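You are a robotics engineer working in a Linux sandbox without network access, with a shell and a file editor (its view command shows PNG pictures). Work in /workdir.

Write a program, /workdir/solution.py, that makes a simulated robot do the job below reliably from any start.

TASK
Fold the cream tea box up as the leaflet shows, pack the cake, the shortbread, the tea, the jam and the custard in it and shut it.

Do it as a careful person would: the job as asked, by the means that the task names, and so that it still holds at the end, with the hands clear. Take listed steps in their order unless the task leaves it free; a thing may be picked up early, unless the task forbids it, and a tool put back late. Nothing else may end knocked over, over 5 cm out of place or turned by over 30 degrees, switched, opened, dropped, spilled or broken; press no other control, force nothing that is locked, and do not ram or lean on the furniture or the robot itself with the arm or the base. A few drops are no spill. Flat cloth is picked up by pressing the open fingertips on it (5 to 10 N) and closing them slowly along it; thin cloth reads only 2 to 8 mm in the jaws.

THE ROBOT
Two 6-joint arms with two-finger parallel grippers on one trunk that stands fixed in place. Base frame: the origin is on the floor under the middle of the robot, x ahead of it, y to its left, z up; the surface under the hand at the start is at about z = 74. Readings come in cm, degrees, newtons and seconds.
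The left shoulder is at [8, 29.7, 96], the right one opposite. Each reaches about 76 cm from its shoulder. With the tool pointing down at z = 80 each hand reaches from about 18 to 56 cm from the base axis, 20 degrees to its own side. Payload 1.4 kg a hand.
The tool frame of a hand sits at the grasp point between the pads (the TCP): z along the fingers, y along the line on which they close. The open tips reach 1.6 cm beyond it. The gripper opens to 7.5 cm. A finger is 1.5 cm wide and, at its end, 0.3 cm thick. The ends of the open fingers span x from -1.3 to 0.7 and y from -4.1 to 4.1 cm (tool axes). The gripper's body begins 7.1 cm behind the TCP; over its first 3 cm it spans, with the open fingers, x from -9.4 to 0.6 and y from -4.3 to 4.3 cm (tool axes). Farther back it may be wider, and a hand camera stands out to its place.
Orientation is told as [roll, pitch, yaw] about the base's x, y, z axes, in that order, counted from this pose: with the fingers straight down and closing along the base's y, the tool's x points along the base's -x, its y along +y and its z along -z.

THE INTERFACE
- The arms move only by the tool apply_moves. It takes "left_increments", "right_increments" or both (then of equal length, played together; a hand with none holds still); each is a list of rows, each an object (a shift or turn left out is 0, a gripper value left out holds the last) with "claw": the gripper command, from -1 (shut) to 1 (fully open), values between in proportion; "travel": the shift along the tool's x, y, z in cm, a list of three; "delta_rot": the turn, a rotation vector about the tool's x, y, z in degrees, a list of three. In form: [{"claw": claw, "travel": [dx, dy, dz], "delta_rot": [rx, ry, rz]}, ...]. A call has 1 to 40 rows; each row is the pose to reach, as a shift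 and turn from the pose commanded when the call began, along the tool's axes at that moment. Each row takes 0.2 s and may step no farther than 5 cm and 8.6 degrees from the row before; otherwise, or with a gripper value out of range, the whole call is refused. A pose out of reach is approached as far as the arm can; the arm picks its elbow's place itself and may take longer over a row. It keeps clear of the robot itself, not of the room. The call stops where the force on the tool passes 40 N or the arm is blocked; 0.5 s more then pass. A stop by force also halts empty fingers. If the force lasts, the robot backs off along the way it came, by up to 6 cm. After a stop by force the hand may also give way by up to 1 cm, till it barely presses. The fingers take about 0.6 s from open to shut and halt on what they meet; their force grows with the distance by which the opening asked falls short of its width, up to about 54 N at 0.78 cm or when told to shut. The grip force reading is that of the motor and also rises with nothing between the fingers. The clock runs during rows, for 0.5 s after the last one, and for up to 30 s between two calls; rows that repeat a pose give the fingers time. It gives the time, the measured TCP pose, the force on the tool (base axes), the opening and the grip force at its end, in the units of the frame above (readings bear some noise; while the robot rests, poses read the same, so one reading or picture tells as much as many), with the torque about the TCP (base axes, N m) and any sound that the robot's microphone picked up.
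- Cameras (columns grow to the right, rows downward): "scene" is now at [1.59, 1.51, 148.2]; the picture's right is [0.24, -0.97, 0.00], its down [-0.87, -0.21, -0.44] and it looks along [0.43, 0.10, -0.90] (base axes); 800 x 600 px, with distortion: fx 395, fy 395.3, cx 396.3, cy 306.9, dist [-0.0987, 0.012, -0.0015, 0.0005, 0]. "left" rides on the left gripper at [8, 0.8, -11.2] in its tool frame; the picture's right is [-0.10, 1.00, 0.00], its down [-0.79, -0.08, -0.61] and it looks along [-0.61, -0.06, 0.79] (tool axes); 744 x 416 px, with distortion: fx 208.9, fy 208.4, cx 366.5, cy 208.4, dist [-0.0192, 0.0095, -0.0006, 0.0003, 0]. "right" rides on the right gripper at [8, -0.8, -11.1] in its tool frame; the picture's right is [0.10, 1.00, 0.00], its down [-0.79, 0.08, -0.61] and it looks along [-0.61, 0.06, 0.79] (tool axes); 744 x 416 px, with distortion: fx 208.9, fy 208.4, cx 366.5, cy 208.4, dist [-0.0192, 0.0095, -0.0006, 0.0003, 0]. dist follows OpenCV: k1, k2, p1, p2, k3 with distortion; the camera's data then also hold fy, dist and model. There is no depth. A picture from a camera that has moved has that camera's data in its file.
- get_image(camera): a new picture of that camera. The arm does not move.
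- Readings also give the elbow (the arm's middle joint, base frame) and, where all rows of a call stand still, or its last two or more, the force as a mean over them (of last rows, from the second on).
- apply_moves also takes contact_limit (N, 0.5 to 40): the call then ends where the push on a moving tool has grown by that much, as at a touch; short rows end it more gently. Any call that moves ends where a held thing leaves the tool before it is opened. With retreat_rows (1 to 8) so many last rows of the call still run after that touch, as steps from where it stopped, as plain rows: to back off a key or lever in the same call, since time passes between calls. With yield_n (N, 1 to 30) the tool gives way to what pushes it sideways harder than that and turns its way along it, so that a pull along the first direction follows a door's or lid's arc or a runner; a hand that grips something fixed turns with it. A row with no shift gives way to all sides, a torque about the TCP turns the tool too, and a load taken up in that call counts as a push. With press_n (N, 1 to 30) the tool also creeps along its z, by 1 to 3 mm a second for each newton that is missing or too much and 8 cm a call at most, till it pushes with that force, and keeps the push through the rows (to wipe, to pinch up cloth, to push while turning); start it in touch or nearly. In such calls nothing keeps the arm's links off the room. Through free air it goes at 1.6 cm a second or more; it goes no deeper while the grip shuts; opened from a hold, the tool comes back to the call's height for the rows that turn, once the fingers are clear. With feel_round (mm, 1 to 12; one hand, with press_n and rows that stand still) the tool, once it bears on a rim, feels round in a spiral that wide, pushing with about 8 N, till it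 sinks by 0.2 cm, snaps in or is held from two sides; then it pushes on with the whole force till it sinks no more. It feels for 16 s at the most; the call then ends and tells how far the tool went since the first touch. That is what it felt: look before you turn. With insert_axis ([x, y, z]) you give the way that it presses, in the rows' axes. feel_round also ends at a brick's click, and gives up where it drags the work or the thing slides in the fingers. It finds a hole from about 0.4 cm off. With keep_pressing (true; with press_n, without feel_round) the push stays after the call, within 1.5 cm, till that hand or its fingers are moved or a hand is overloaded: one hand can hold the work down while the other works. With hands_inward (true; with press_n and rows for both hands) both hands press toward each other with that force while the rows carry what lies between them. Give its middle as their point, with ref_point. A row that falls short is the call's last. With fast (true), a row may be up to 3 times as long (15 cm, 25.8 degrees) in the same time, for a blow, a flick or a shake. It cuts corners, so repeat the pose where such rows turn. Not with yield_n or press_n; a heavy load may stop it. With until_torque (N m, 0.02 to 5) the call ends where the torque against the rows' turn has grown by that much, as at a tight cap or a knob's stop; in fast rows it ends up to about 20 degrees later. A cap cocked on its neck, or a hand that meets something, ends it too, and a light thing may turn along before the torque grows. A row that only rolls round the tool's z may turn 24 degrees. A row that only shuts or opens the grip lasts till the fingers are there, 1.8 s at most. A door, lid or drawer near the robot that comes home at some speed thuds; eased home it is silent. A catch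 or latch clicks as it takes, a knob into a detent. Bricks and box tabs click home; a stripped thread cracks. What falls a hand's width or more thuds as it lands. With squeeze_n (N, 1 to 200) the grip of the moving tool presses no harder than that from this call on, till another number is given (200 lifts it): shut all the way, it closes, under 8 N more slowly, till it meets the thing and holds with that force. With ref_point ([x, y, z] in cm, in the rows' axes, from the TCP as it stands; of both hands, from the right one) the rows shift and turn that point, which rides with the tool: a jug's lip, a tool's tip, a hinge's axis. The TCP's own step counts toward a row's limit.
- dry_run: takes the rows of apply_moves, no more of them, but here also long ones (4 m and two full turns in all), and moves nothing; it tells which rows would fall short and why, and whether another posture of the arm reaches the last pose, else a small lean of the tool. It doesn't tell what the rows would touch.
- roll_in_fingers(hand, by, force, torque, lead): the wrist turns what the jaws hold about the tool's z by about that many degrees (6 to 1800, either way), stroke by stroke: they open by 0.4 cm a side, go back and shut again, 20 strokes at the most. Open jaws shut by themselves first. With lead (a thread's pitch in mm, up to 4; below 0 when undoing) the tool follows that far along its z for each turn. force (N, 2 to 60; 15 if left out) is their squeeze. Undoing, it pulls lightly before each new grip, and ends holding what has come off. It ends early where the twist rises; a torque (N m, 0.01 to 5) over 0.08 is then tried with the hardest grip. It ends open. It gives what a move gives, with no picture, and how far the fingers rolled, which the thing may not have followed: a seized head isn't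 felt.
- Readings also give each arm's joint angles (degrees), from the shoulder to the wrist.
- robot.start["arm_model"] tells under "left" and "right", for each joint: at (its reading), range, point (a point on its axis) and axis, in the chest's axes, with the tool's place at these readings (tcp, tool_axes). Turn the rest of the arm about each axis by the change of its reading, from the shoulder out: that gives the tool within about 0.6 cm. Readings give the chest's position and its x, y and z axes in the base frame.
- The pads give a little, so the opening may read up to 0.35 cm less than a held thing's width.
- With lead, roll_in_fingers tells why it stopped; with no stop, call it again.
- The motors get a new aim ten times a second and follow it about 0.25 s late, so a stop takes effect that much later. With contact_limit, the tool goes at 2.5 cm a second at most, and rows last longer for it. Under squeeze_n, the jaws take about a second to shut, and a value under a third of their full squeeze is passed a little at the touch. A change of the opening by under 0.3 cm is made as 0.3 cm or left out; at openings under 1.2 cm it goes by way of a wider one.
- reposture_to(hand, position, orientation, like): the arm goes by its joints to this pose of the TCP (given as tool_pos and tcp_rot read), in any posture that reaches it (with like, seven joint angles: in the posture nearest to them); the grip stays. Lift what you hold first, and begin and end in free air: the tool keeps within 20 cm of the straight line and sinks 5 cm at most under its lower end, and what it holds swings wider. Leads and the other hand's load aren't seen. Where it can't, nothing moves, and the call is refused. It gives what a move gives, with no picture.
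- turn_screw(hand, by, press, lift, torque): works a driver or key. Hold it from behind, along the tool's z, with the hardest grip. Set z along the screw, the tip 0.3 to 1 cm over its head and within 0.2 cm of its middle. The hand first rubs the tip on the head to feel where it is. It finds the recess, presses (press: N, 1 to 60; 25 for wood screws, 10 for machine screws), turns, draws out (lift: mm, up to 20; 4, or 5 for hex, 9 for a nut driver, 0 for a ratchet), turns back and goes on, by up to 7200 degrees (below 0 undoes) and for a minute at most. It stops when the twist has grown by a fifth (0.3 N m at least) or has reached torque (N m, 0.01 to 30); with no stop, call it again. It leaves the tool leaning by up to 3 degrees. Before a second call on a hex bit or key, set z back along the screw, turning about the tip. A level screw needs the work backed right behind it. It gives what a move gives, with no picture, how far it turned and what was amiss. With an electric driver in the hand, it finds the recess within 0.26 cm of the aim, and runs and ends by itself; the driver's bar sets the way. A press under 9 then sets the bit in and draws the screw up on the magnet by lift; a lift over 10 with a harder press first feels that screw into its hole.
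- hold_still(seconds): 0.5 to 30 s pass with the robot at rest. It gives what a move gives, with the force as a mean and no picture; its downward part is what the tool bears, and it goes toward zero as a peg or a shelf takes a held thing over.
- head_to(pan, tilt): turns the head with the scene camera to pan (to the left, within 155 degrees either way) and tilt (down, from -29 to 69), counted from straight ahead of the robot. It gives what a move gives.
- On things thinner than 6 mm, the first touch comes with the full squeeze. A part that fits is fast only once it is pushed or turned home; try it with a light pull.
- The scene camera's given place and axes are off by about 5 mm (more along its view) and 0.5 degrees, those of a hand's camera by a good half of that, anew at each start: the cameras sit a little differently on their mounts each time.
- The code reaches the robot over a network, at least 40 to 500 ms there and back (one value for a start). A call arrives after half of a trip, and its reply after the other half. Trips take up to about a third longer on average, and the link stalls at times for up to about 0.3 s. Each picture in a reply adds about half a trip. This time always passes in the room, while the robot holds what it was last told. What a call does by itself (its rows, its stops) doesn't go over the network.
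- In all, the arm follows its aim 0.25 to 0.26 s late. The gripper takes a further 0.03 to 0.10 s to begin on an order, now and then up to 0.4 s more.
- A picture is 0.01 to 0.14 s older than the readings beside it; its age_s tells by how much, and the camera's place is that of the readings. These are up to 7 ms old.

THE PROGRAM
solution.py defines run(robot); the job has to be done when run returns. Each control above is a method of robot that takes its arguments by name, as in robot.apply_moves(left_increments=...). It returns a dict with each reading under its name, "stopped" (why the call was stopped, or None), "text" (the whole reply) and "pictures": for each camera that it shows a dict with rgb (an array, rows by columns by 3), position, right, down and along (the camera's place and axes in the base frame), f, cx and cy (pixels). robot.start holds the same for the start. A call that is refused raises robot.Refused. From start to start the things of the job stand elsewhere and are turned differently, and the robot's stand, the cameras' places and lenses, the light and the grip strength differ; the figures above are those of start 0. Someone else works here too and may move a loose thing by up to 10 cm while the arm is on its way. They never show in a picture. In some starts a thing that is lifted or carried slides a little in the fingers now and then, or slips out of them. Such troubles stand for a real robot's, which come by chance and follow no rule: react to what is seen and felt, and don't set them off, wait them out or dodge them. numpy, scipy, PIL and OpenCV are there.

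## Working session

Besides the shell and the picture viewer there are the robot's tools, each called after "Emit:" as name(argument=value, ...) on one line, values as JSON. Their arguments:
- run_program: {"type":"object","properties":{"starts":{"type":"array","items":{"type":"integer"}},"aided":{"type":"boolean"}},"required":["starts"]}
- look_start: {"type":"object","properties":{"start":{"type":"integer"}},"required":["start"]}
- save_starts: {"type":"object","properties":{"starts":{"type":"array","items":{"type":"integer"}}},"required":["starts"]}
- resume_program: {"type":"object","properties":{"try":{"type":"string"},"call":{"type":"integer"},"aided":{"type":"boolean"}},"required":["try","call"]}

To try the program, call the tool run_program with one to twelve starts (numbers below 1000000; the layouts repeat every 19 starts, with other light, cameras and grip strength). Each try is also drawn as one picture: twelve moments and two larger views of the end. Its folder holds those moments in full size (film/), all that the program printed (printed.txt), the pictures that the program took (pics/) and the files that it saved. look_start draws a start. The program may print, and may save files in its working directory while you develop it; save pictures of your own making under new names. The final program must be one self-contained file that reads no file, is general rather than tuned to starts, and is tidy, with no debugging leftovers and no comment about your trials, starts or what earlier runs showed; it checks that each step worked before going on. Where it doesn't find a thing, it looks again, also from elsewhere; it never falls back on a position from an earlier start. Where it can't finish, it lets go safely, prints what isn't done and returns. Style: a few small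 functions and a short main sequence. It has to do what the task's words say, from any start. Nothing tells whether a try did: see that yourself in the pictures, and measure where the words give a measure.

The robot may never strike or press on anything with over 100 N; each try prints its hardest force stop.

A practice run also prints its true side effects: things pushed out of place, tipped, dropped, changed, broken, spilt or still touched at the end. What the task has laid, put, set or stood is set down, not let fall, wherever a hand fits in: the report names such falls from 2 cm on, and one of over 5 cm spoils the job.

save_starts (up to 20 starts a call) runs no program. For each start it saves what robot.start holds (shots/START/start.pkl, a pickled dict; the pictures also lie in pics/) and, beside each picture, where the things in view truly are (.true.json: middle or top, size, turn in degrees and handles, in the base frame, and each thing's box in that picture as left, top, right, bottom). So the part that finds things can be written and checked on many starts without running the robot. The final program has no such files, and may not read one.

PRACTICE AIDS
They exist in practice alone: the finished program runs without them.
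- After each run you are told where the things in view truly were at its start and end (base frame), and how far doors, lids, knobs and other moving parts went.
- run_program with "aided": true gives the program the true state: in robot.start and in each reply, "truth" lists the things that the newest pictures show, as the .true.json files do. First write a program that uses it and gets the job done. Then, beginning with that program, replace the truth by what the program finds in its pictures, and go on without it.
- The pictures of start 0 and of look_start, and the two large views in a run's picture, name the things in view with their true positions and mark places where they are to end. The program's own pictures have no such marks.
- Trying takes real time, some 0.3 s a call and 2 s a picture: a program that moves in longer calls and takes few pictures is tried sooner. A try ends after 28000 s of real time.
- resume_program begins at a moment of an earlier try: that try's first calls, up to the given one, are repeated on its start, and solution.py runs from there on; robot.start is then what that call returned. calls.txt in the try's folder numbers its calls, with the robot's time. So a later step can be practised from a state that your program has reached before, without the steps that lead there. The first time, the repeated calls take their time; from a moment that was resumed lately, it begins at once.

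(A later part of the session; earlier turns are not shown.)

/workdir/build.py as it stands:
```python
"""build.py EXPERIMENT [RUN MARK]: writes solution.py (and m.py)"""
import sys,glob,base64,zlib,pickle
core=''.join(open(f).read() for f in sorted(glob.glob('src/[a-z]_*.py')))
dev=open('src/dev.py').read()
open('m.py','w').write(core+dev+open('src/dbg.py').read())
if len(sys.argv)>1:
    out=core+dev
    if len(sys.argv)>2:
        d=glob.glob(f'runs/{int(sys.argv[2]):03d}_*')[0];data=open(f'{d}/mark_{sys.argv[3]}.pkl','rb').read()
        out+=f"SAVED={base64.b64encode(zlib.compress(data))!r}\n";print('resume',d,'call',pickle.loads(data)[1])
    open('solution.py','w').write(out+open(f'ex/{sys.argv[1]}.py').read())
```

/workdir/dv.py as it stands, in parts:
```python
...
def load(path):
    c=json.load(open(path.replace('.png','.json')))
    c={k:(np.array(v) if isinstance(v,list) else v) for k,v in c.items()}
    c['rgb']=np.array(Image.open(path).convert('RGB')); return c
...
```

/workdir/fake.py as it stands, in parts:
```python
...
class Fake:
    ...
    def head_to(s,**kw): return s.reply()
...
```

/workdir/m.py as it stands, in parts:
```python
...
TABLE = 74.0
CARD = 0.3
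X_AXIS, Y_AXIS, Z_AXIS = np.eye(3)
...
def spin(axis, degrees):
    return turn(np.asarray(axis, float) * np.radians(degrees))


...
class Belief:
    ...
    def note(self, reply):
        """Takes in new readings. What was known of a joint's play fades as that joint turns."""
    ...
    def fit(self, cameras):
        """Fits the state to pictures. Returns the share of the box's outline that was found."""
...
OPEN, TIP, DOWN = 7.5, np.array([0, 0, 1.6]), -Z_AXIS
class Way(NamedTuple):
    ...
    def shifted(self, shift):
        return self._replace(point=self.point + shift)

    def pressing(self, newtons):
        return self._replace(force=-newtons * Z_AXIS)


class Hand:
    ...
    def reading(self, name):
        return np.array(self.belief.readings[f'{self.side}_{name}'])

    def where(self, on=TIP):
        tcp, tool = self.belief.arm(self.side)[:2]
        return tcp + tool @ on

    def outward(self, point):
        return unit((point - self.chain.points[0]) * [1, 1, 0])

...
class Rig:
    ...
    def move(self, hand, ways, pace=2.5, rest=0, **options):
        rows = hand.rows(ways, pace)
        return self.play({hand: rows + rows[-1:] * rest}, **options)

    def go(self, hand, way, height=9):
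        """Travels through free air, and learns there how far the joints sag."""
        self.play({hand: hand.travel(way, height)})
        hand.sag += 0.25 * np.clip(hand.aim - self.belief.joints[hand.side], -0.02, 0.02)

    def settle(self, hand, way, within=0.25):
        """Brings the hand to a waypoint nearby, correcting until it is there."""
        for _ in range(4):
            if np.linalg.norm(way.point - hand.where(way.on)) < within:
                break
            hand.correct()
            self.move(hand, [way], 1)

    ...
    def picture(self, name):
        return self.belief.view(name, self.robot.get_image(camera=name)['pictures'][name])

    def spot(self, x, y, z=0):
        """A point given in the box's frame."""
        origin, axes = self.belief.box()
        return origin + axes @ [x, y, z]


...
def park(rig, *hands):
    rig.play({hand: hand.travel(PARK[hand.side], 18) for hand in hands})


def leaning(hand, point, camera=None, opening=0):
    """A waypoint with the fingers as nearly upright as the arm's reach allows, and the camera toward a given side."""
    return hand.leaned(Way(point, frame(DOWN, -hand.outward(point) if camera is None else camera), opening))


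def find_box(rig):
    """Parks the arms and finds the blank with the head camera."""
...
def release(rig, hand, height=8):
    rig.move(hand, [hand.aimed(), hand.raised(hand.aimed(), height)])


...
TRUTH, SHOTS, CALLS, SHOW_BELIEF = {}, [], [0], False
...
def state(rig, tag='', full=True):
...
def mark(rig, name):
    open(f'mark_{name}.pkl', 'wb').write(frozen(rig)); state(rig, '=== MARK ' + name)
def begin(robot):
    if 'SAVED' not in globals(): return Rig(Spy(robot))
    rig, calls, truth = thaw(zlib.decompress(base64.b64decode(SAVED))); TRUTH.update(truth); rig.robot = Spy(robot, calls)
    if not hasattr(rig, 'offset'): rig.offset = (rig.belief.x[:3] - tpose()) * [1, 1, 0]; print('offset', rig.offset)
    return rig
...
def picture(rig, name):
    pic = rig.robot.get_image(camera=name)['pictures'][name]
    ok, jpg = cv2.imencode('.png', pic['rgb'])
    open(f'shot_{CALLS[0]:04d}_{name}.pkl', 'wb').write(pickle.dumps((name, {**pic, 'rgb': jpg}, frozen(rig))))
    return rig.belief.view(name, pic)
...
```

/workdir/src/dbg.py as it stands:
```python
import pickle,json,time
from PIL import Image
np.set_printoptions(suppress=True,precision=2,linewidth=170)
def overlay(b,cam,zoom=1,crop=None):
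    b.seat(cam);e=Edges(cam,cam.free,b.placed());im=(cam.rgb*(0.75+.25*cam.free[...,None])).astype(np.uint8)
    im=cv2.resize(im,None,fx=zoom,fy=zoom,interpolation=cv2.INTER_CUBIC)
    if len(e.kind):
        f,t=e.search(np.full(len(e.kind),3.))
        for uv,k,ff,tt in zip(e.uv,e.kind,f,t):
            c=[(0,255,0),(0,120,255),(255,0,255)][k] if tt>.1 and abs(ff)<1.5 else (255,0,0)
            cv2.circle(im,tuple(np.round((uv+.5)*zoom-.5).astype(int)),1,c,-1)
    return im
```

Emit:
resume_program(try="059_start9", call=468, aided=true)

```text
start 9: the program ran to its end; ended at 1035 s after 32 calls; force stops 0; side effects: none; picture: runs/061_start9/film.png
truly, at the start (base frame, cm): cream tea box middle [39.3, -10.7, 74.1], turned 177.0 degrees; cake middle [24.3, 31.7, 75.2], turned 40.0 degrees; cream tea box inside top [39.3, -10.8, 74.3], turned 177.0 degrees; shortbread middle [30.7, 14.3, 75.0], turned -126.0 degrees; tea middle [47.9, 35.7, 74.9], turned -82.0 degrees; jam middle [53.3, 17.2, 75.0], turned -121.0 degrees; custard middle [43.6, 19.3, 75.2], turned 138.0 degrees; cream tea box right front ear middle [27.6, 0.7, 74.1], turned to -0.0 degrees (shut 90.0, open 0.0); cream tea box right side middle [27.0, -10.0, 74.1], turned to 0.0 degrees (shut 90.0, open 0.0); cream tea box front wall middle [39.9, 0.1, 74.1], turned to -0.0 degrees (shut 90.0, open 0.0); cream tea box wall top middle [40.1, 3.1, 74.1], turned to -0.0 degrees (shut 90.0, open 0.0); cream tea box right back ear middle [26.4, -20.7, 74.1], turned to 0.0 degrees (shut 90.0, open 0.0); cream tea box inner wall middle [40.2, 6.1, 74.1], turned to -0.0 degrees (shut 90.0, open 0.0); cream tea box back wall middle [38.7, -21.5, 74.1], turned to -0.0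 degrees (shut 90.0, open 0.0); cream tea box left front ear middle [52.2, -0.6, 74.1], turned to -0.0 degrees (shut 90.0, open 0.0); cream tea box left side middle [51.6, -11.4, 74.1], turned to 0.0 degrees (shut 90.0, open 0.0)
truly, at the end (base frame, cm): cream tea box middle [38.5, -1.8, 74.1], turned 179.0 degrees; tea middle [38.5, 37.9, 74.9], turned -81.0 degrees; cream tea box right front ear middle [31.9, 6.2, 76.8], turned to 89.6 degrees (shut 90.0, open 0.0)
truly, parts that move: cream tea box right front ear turns from 90 (shut) to 0 (open) degrees: -0 at the start, -0 to 89.6 on the way, 89.6 at the end; cream tea box right side turns from 90 (shut) to 0 (open) degrees: 0 at the start, 0 to 89.6 on the way, 89.6 at the end; cream tea box front wall turns from 90 (shut) to 0 (open) degrees: -0 at the start, -0 to 89.5 on the way, 89.5 at the end; cream tea box wall top turns from 90 (shut) to 0 (open) degrees: -0 at the start, -0 to 90.1 on the way, 90.1 at the end; cream tea box right back ear turns from 90 (shut) to 0 (open) degrees: 0 at the start, 0 to 94.3 on the way, 90.4 at the end; cream tea box inner wall turns from 90 (shut) to 0 (open) degrees: -0 at the start, -0 to 89.1 on the way, 89.1 at the end; cream tea box back wall turns from 90 (shut) to 0 (open) degrees: -0 at the start, -0 to 90.6 on the way, 88.5 at the end; cream tea box left front ear turns from 90 (shut) to 0 (open) degrees: -0 at the start, -0 to -0 on the way, -0 at the end
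behind r aim [-0.  -7.9  4.3] tips [ 0.  -7.7  4.6] F [-2.7 -2.4  0.3] w 0.0 39.3  | 470 [38.5 -1.6  0. ] err [0.6 0.3 0. ] front:90 top:90 inner:89 back:91 lid:66 flap:59 LS:89? LFE:90? LBE:93? LW:101? RS:89 RFE:90? RBE:94 RW:98
tuck l aim [-0.   5.8 10.1] tips [-0.   7.8  9.6] [-0.   4.3 10.9] F [ 5.5 -0.9  0.5] w 3.77 1.2  | 472 flap:72
tuck l aim [-0.   5.4  9.9] tips [-0.   7.5  8.8] [-0.   4.6 10.6] F [3.9 0.  0.7] w 3.38 0.6  | 474 lid:68 flap:87
tuck l aim [-0.   5.1  9.8] tips [-0.   6.7  8.8] [-0.   4.4 10.7] F [-0.7  4.1  3.6] w 2.99 1.1  | 476 back:87 flap:99
tuck l aim [-0.   4.8  9.8] tips [0.1 5.6 9.4] [ 0.1  3.9 11.4] F [-0.6  3.7  4.3] w 2.62 1.6  | 478 back:85 flap:111 RBE:91
tuck l aim [-0.   5.3  8.1] tips [0.1 6.1 7.2] [0.1 4.6 9.4] F [-1.1  3.7  3.5] w 2.65 2.3  | 480 lid:76
tuck l aim [-0.   5.6  6.7] tips [0.  6.4 5.5] [0.  4.8 8. ] F [-0.5  2.4  4. ] w 2.99 2.0  | 482 [38.5 -1.8  0. ] err [0.6 0.5 0. ] back:87 lid:81 flap:108
   !! 483 ['stopped in row 5 (left hand): the held thing left the tool; the commanded pose is now the measured one']
home l aim [0.1 5.8 5.7] tips [0.1 7.  4.9] [0.2 4.6 6.4] F [-0.5  0.6  0.7] w 2.83 0.1  | 484 [38.5 -1.9 -1. ] err [0.6 0.6 1. ] lid:87 flap:94
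home l aim [-0.   5.9  6. ] tips [0.2 6.9 5.4] [0.2 3.9 6.2] F [-4.1  4.1  2.1] w 3.15 0.0  | 486 flap:91
home l aim [-0.   6.7  5.7] tips [0.  8.  5.6] [0.  3.1 6. ] F [-5.5  3.9  0.5] w 4.9 1.0  | 488
home l aim [-0.   7.1  4.8] tips [-0.6  9.9  4. ] [-0.5  5.   4.6] F [ 5.2 -4.5 -0.5] w 4.9 0.4  | 490 back:90 lid:93 flap:88
off l aim [-0.   7.1 12. ] tips [ 0.2  9.5 11.4] [ 0.2  4.7 12.2] F [-1.3 -0.5 -1.4] w 4.9 0.2  | 492
off r aim [ -0.  -11.2   8.1] tips [  0.5 -11.1   8.2] F [-1.   0.2 -1.6] w 0.0 38.8  | 494 flap:86
 | 496 [38.5 -1.8 -1. ] err [0.6 0.5 1. ] front:90? top:90 inner:89? back:88? lid:94? flap:86? LS:90? LFE:90? LBE:93? LW:101? RS:90? RFE:90 RBE:90? RW:98?
 | 498 [38.5 -1.8 -1. ] err [0.6 0.5 1. ] front:90? top:90 inner:89? back:88? lid:94? flap:86? LS:90? LFE:90? LBE:93? LW:101? RS:90? RFE:90 RBE:90? RW:98?
=== MARK shut | 500 [38.5 -1.8 -1. ] err [0.6 0.5 1. ] front:90? top:90? inner:89? back:88? lid:94? flap:86? LS:90? LFE:90? LBE:93? LW:101? RS:90? RFE:90 RBE:90? RW:98?
```

View /workdir/runs/061_start9/film.png

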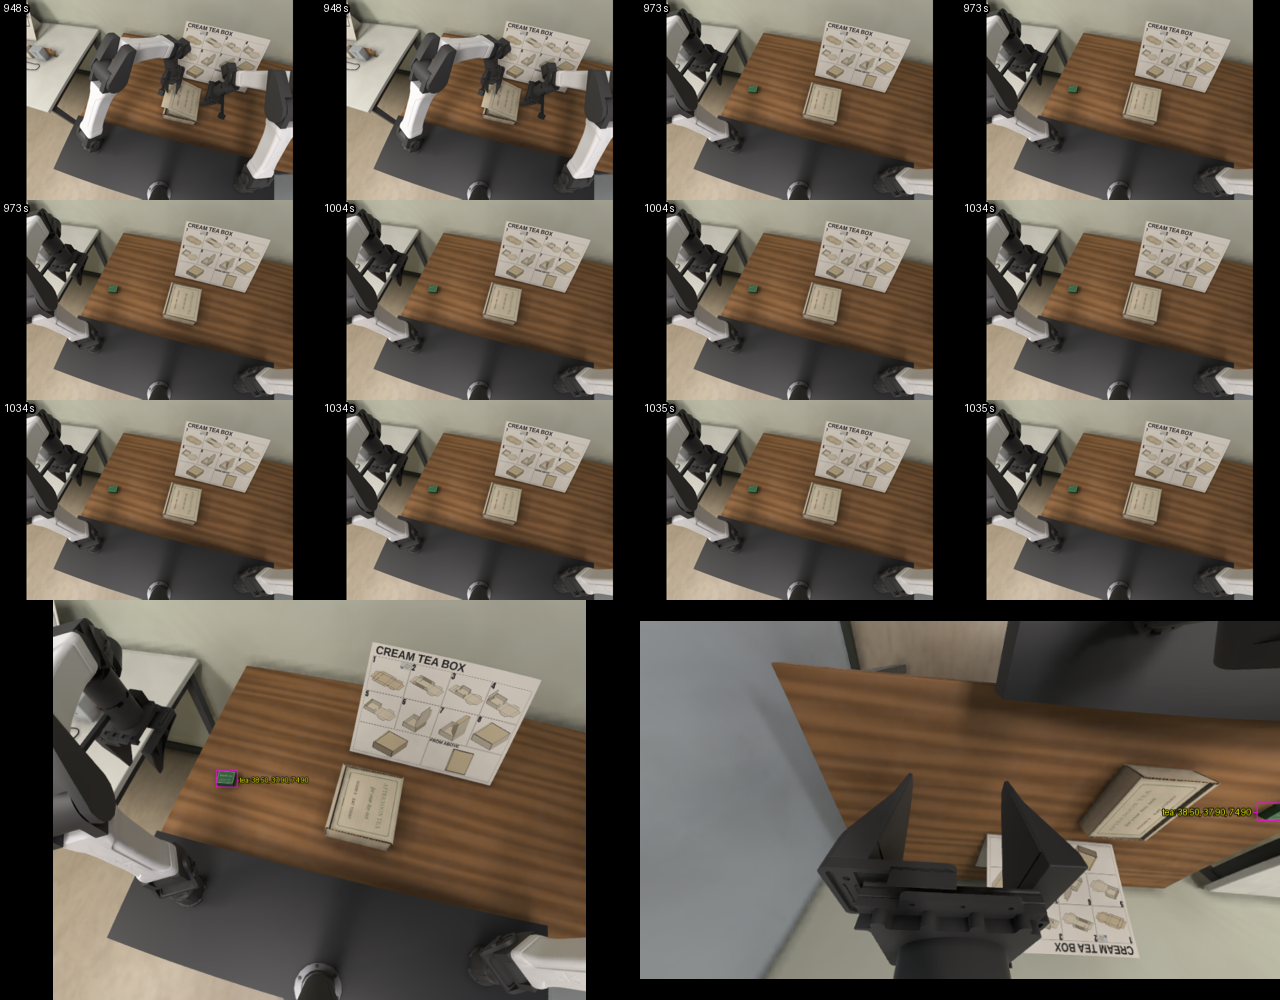

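```bash
cd /workdir; cat t2.py t5.py t1.py; python3 t5.py; cat fake.py col.py
```

```text
from m import *
tiles=[]
for n in range(19):
    s=pickle.load(open(f'shots/{n}/start.pkl','rb'));c=Camera(s['pictures']['scene'])
    x,y=np.mgrid[95:0:-.4,70:-75:-.4]
    im=c.sample(c.rgb,c.project(np.stack([x,y,np.full(x.shape,74.)],-1))).copy()
    P=lambda x,y:(int((70-y)/.4),int((95-x)/.4))
    for xx in (20,40,60): cv2.line(im,P(xx,70),P(xx,-75),(0,255,255),1)
    for yy in (-30,0,30): cv2.line(im,P(0,yy),P(95,yy),(0,255,255),1)
    T=json.load(open(f'shots/{n}/pics/000_scene.true.json'))['things']
    b=[t for t in T if t['name']=='cream tea box'][0]
    rots,sh=BLANK.place([*b['centre'][:2],np.radians(b['yaw']-180)],np.zeros(14))[:2]
    for k,(nm,v) in enumerate(BLANK.PANELS.items()):
        o=np.c_[np.array(v[3]),np.zeros(len(v[3]))]@rots[k].T+sh[k]
        cv2.polylines(im,[np.int32([P(*q[:2]) for q in o])],True,(255,0,0),1)
    for t in T:
        if t['name'] in('cake','shortbread','tea','jam','custard'): cv2.circle(im,P(*t['centre'][:2]),7,(0,255,0),1)
    cv2.putText(im,str(n),(5,20),0,.7,(255,255,0),2);tiles.append(im)
tiles.append(tiles[0]*0)
Image.fromarray(np.vstack([np.hstack(tiles[i:i+4]) for i in range(0,20,4)])).save('v/a.png')
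import json,glob,pickle,numpy as np
for n in range(19):
    T={}
    for f in glob.glob(f'shots/{n}/pics/*.true.json'):
        for t in json.load(open(f))['things']: T[t['name']]=t
    b=T['cream tea box'];s=pickle.load(open(f'shots/{n}/start.pkl','rb'))
    print(n,'box',b['centre'][:2],round(b['yaw']%360-180),'|',' '.join(f"{k[:4]}({T[k]['centre'][0]:.0f},{T[k]['centre'][1]:.0f})" for k in('cake','shortbread','tea','jam','custard') if k in T),'| other',[ (k,T[k].get('centre',[0,0])[:2]) for k in T if not k.startswith('cream tea box') and k not in('cake','shortbread','tea','jam','custard')], np.round(s['left_tool_pos']),np.round(s['right_tool_pos']))
from m import *
for n in range(19):
    s=pickle.load(open(f'shots/{n}/start.pkl','rb'));b=Belief(s);t=time.time()
    c=b.view('scene',s['pictures']['scene']);pose,m=find_blank(c)
    T=[t for t in json.load(open(f'shots/{n}/pics/000_scene.true.json'))['things'] if t['name']=='cream tea box']
    b.x[:3]=pose;b.cov[:3,:3]=np.diag([1.2,1.2,.04])**2
    t1=time.time();q=b.fit([c]);p1=b.x[:3].copy()
    cams=[b.view(k,s['pictures'][k]) for k in('left','right')]
    q2=[b.fit([k]) for k in cams]
    tr=np.r_[T[0]['centre'][:2],(T[0]['yaw'])%360-180] if T else np.zeros(3)
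    print(n,round(m,2),pose*[1,1,57.3]-tr,p1*[1,1,57.3]-tr,b.x[:3]*[1,1,57.3]-tr,np.round([q,*q2],2),np.round([t1-t,time.time()-t1],1))
    if n==4: Image.fromarray(np.hstack([overlay(b,c),np.vstack([overlay(b,k) for k in cams])[:600]])).save('v/a.png')
0 box [34.6, -9.9] 27 | cake(31,30) shor(33,18) tea(41,28) jam(34,39) cust(21,15) | other [] [30. 26. 95.] [27.  2. 95.]
1 box [33.1, -22.9] -3 | cake(52,-2) shor(37,24) tea(22,8) jam(32,8) cust(42,1) | other [] [32.  9. 95.] [ 29. -16. 100.]
2 box [42.8, -23.3] -8 | cake(35,21) shor(27,10) tea(55,6) jam(44,3) cust(27,-1) | other [] [ 26.   9. 102.] [ 35. -17.  95.]
3 box [38.4, -22.6] 19 | cake(43,6) shor(47,23) tea(32,3) jam(26,11) cust(58,-11) | other [] [31. 11. 95.] [ 33. -21.  95.]
4 box [32.5, -9.1] -33 | cake(25,30) shor(47,20) tea(26,16) jam(38,18) cust(43,36) | other [] [ 28.  28. 101.] [27. -4. 95.]
5 box [45.4, -21.0] -48 | cake(55,7) shor(32,4) tea(40,20) jam(49,20) cust(70,7) | other [] [29. 17. 98.] [ 31. -12.  95.]
6 box [41.8, -16.9] -5 | cake(59,16) shor(54,6) tea(47,19) jam(38,13) cust(51,12) | other [] [35. 18. 95.] [ 30. -14.  98.]
7 box [48.2, -12.0] -4 | cake(52,27) shor(62,10) tea(34,15) jam(43,13) cust(32,23) | other [] [ 28.  18. 100.] [ 32. -10.  95.]
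8 box [34.8, -15.5] 5 | cake(54,5) shor(43,30) tea(55,31) jam(40,22) cust(35,14) | other [] [35. 28. 97.] [ 26.  -6. 101.]
9 box [39.3, -10.7] -3 | cake(24,32) shor(31,14) tea(48,36) jam(53,17) cust(44,19) | other [] [35. 28. 95.] [27. -5. 95.]
10 box [44.5, -21.6] 7 | cake(54,15) shor(63,8) tea(48,7) jam(37,3) cust(38,12) | other [] [ 27.  45. 100.] [ 35. -18.  95.]
11 box [40.7, -27.3] -16 | cake(35,7) shor(57,3) tea(31,-3) jam(40,17) cust(49,2) | other [] [29. 43. 99.] [ 31. -24.  99.]
12 box [35.7, -11.5] 6 | cake(28,20) shor(48,17) tea(39,19) jam(27,11) cust(57,2) | other [] [34. 21. 95.] [ 28. -43.  98.]
13 box [41.0, -4.9] 31 | cake(55,13) shor(64,21) tea(34,24) jam(47,28) cust(49,36) | other [] [32. 23. 95.] [27. -1. 95.]
14 box [31.5, -12.4] -5 | cake(49,10) shor(47,31) tea(26,16) jam(36,19) cust(32,31) | other [] [ 28.  18. 101.] [26. -7. 99.]
15 box [36.2, -4.6] -17 | cake(42,21) shor(23,20) tea(53,18) jam(60,24) cust(37,30) | other [] [33. 33. 95.] [27. -6. 95.]
16 box [28.1, -14.9] -6 | cake(55,18) shor(38,11) tea(22,13) jam(34,18) cust(32,30) | other [] [32. 24. 98.] [32. -8. 95.]
17 box [45.8, -20.6] -22 | cake(56,10) shor(46,27) tea(26,2) jam(27,14) cust(36,16) | other [] [29. 16. 98.] [ 32. -10.  98.]
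18 box [45.8, -19.4] 6 | cake(56,14) shor(35,22) tea(48,10) jam(47,28) cust(36,12) | other [] [33. 21. 95.] [ 27.  -4. 100.]
"""Kinematic stand-in for the robot: checks row limits and reach."""
from m import *
class Fake:
    class Refused(Exception): pass
    def __init__(s,start):
        s.start=start;s.ch={k:Chain(start,k) for k in('left','right')}
        s.q={k:np.radians(start[k+'_joint angles'])[Chain.JOINTS] for k in s.ch};s.cmd={k:s.ch[k].forward(s.q[k])[:2] for k in s.ch};s.w={k:7.5 for k in s.ch};s.t=0;s.hook=None
    def reply(s):
        r=dict(stopped=None,text='',clock=s.t)
        for k in s.ch:
            p,R=s.ch[k].forward(s.q[k])[:2];r[k+'_tool_pos']=p;r[k+'_tcp_rot']=Rotation.from_matrix(R@np.diag([-1,1,-1])).as_euler('xyz',degrees=True)
            r[k+'_joint angles']=np.insert(np.degrees(s.q[k]),2,0);r[k+'_opening']=s.w[k];r[k+'_gripper_force']=0;r[k+'_wrist_force']=np.zeros(3);r[k+'_moment']=np.zeros(3)
        return r
    def apply_moves(s,**kw):
        base=dict(s.cmd);rows={k:kw[k+'_increments'] for k in s.ch if k+'_increments' in kw};n=len(list(rows.values())[0]);assert n<=40
        for i in range(n):
            for k in rows:
                w=rows[k][i];p=base[k][0]+base[k][1]@w['travel'];R=base[k][1]@turn(np.radians(w['delta_rot']))
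                assert np.linalg.norm(p-s.cmd[k][0])<5 and np.degrees(np.linalg.norm(rotvec_of(R.T@s.cmd[k][1])))<8.6
                s.cmd[k]=p,R;s.q[k],e=s.ch[k].inverse(p,R,s.q[k],0);s.w[k]=(w['claw']+1)*3.75
                if e>.1: print('  fake: miss',k,e,p)
            s.t+=.2
            if s.hook: s.hook(s)
        s.t+=.7;return s.reply()
    def reposture_to(s,hand,position,orientation):
        s.cmd[hand]=np.array(position),tool_axes(orientation);s.q[hand]=s.ch[hand].inverse(*s.cmd[hand],s.q[hand],0)[0];return s.reply()
    def hold_still(s,seconds): s.t+=seconds;return s.reply()
    def head_to(s,**kw): return s.reply()
    def get_image(s,camera): return dict(pictures=s.start['pictures'])
"""distances between the arms' parts (development only)"""
from m import *
def gjk(A,B):
    v=A.mean(0)-B.mean(0);S=np.zeros((0,3))
    from scipy.optimize import nnls
    for _ in range(25):
        w=A[(A@v).argmin()]-B[(B@v).argmax()]
        if len(S) and v@v-v@w<1e-3*(v@v)+1e-6: break
        S=np.vstack([S,w]);l=nnls(np.vstack([S.T,1e3*np.ones(len(S))]),np.r_[0,0,0,1e3])[0];v=l@S;S=S[l>0]
        if v@v<1e-6: return 0.
    return np.sqrt(v@v)
def parts(chain,q,opening=7.5):
    t,R,P,A=chain.forward(q);H=[p@R.T+t for p in hand_shape(opening)]
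    j5=P[4]-A[4]*((P[4]-t)@A[4]-(np.array([-4.4,0,-16.6])@R.T)@A[4])
    return dict(f1=H[0],r1=H[1],f2=H[2],r2=H[3],body=H[4],neck=H[5],cam=H[6],wrist=np.array([j5,P[3]]),j5=np.array([P[4],j5]),j4=np.array([P[3]-3*A[3],P[3]+3*A[3]]),fore=np.array([P[2],P[3]]))
RAD=dict(f1=.3,r1=.6,f2=.3,r2=.6,body=.8,neck=.8,cam=0,wrist=3.5,j5=5.2,j4=4.2,fore=4.2)
BEAM=block((-7,13.3),(-42,42),(81,87.5))
def clearance(chains,q,w):
    a,b=(parts(chains[k],q[k],w[k]) for k in('left','right'));best=(99,'')
    for i in a:
        for j in b:
            if np.linalg.norm(a[i].mean(0)-b[j].mean(0))<26: best=min(best,(round(gjk(a[i],b[j])-RAD[i]-RAD[j],1),f'L.{i}-R.{j}'))
    for k in chains:
        p=parts(chains[k],q[k],7.5)
        for i in('r1','r2','body','f1','f2'):
            if p[i][:,0].min()<20: best=min(best,(round(gjk(p[i],BEAM)-2.2,1),f'{k}.{i}-beam'))
        z=min(p[i][:,2].min() for i in('cam','body'))-TABLE
        if z<3: best=min(best,(round(z,1),f'{k}-table'))
    return best
def walls(belief,side,q,w,skip=()):
    rots,sh=belief.placed()[:2];p=parts(belief.chains[side],q+belief.joint_error(side),w);best=(99,'')
    for k,(n,v) in enumerate(BLANK.PANELS.items()):
        o=np.c_[np.array(v[3]),np.zeros(len(v[3]))]@rots[k].T+sh[k]
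        if o[:,2].max()<TABLE+1 or n in skip: continue
        for i in('f1','f2','r1','r2','body','cam'): best=min(best,(round(gjk(p[i],o)-.15,1),f'{side}.{i}-{n}'))
    return best
```

```bash
cd /workdir; python3 t2.py; python3 -c "
import pickle
for n in range(19):
    s=pickle.load(open(f'shots/{n}/start.pkl','rb'));print(n,s['head pan, tilt'],end=' | ')"
```

```text
0 [13.7, 63.9] | 1 [-3.9, 64.9] | 2 [-4.6, 63.2] | 3 [-6.8, 61.9] | 4 [8.5, 65.6] | 5 [2.1, 58.1] | 6 [-8.6, 60.4] | 7 [-6.9, 57.8] | 8 [11.5, 63.7] | 9 [16.8, 62.4] | 10 [-7.8, 58.8] | 11 [-12.9, 59.2] | 12 [-7.1, 62.3] | 13 [16.2, 60.8] | 14 [5.7, 65.1] | 15 [2.4, 60.3] | 16 [6.4, 64.6] | 17 [-0.3, 61.5] | 18 [-1.2, 60.9] | 
```

View /workdir/v/a.png

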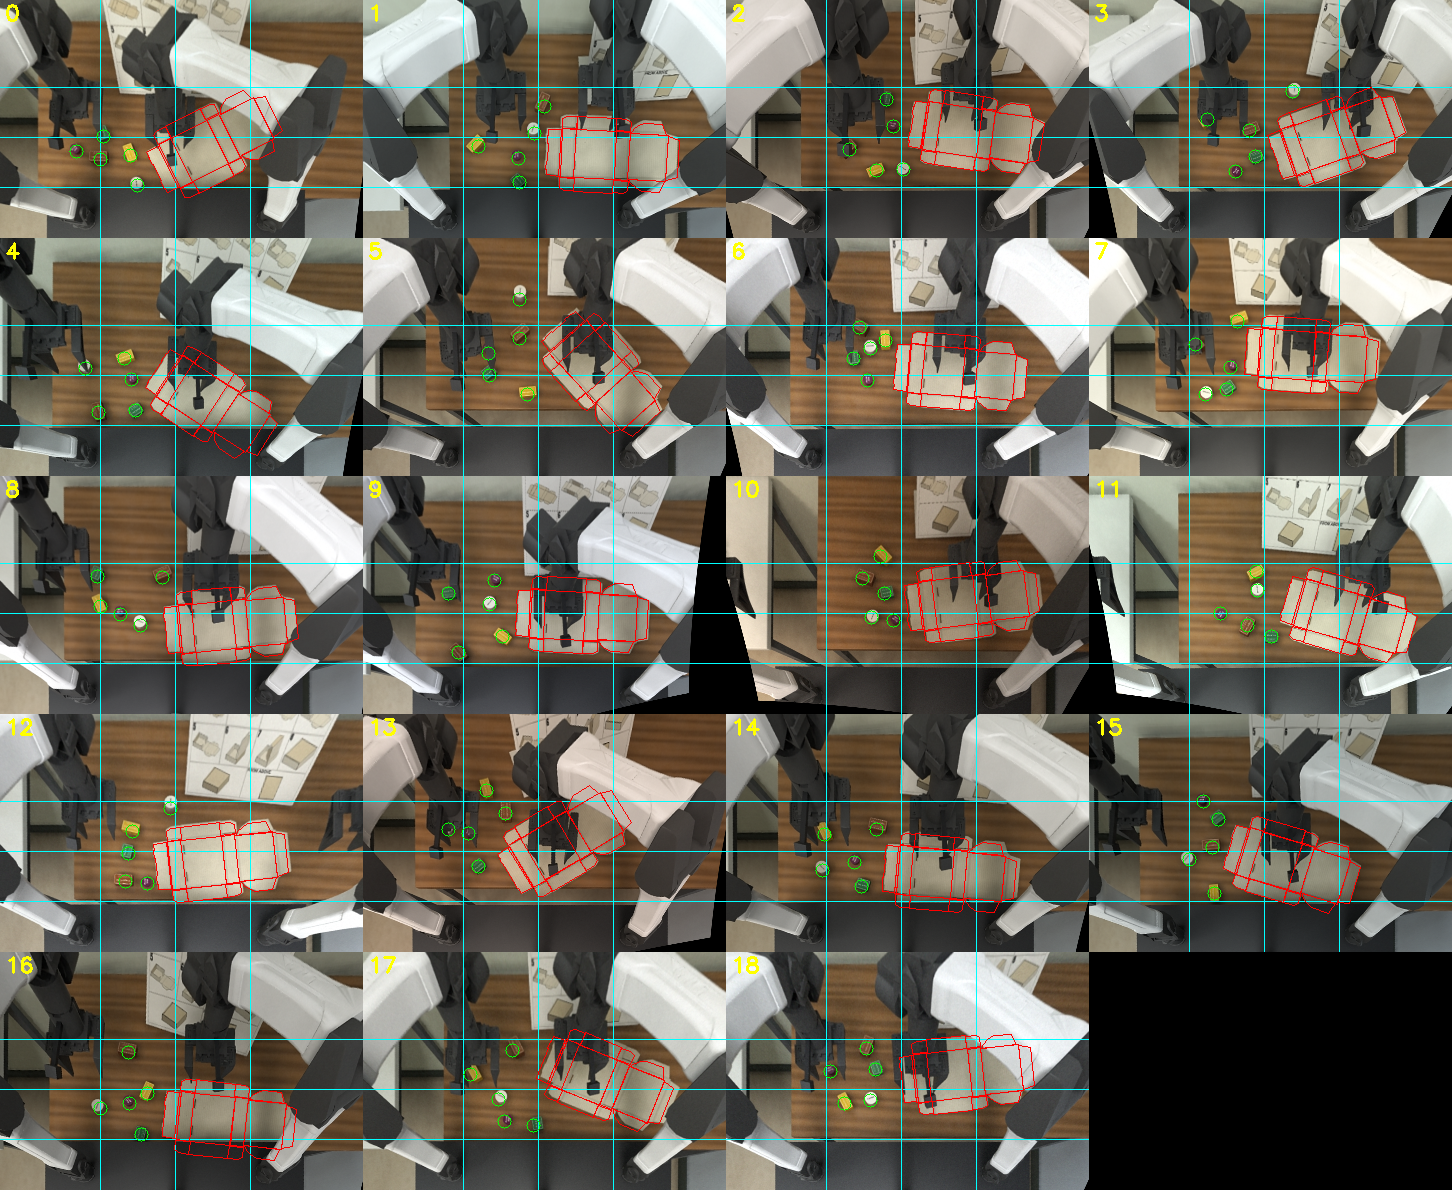

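```bash
cd /workdir; cat > ex/e20.py <<'E'
SIZES = dict(cake=0, shortbread=0, tea=0, jam=0, custard=0)
def view(rig, hand, point, heading=0):
    rig.go(hand, leaning(hand, np.array(point, float), spin(Z_AXIS, heading) @ -hand.outward(np.array(point)), OPEN), point[2] - TABLE)
    camera = rig.picture(hand.side); q = rig.belief.fit([camera])
    return camera, q
def touch(rig, hand, x, y):
    way = leaning(hand, rig.spot(x, y, CARD), None, 0); out = []
    rig.go(hand, way.shifted(1.2 * Z_AXIS), 5); rig.settle(hand, way.shifted(1.2 * Z_AXIS))
    for f in (0, 5, 10, 20):
        rig.move(hand, [way.pressing(f)], 1, 2); out += [f'{hand.where()[2] - TABLE - CARD:.2f}@{hand.reading("wrist_force")[2]:.0f}']
    print('touch', hand.side, *out, 'lean', round(np.degrees(np.arccos(-way.axes[2, 2])))); mark(rig, 'touch' + hand.side); release(rig, hand, 8)
def run(robot):
    rig = begin(robot); L, R = rig.left, rig.right
    rig.belief.note(rig.robot.head_to(pan=3., tilt=62.))
    find_box(rig); state(rig); cx, cy = rig.belief.x[:2]
    qs = [view(rig, R, (cx + dx, cy + dy, TABLE + z), h)[1] for dx, dy, z, h in [(0, -6, 12, 0), (0, -10, 6, 60), (0, -12, 6, -60), (0, 0, 5, 0)]]
    print('R', np.round(qs, 2)); touch(rig, R, 0, -2)
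    park(rig, R)
    qs = [view(rig, L, (cx + dx, cy + dy, TABLE + z), h)[1] for dx, dy, z, h in [(0, 18, 12, 0), (-2, 16, 6, 60), (0, 14, 6, -50)]]
    print('L', np.round(qs, 2)); touch(rig, L, -2, 12)
    for name in SIZES:
        if name in TRUTH:
            try: view(rig, L, (*TRUTH[name]['centre'][:2], TABLE + 6))
            except GiveUp as e: print(name, e)
    state(rig)
E
python3 build.py e20
```

```text
(no output)
```

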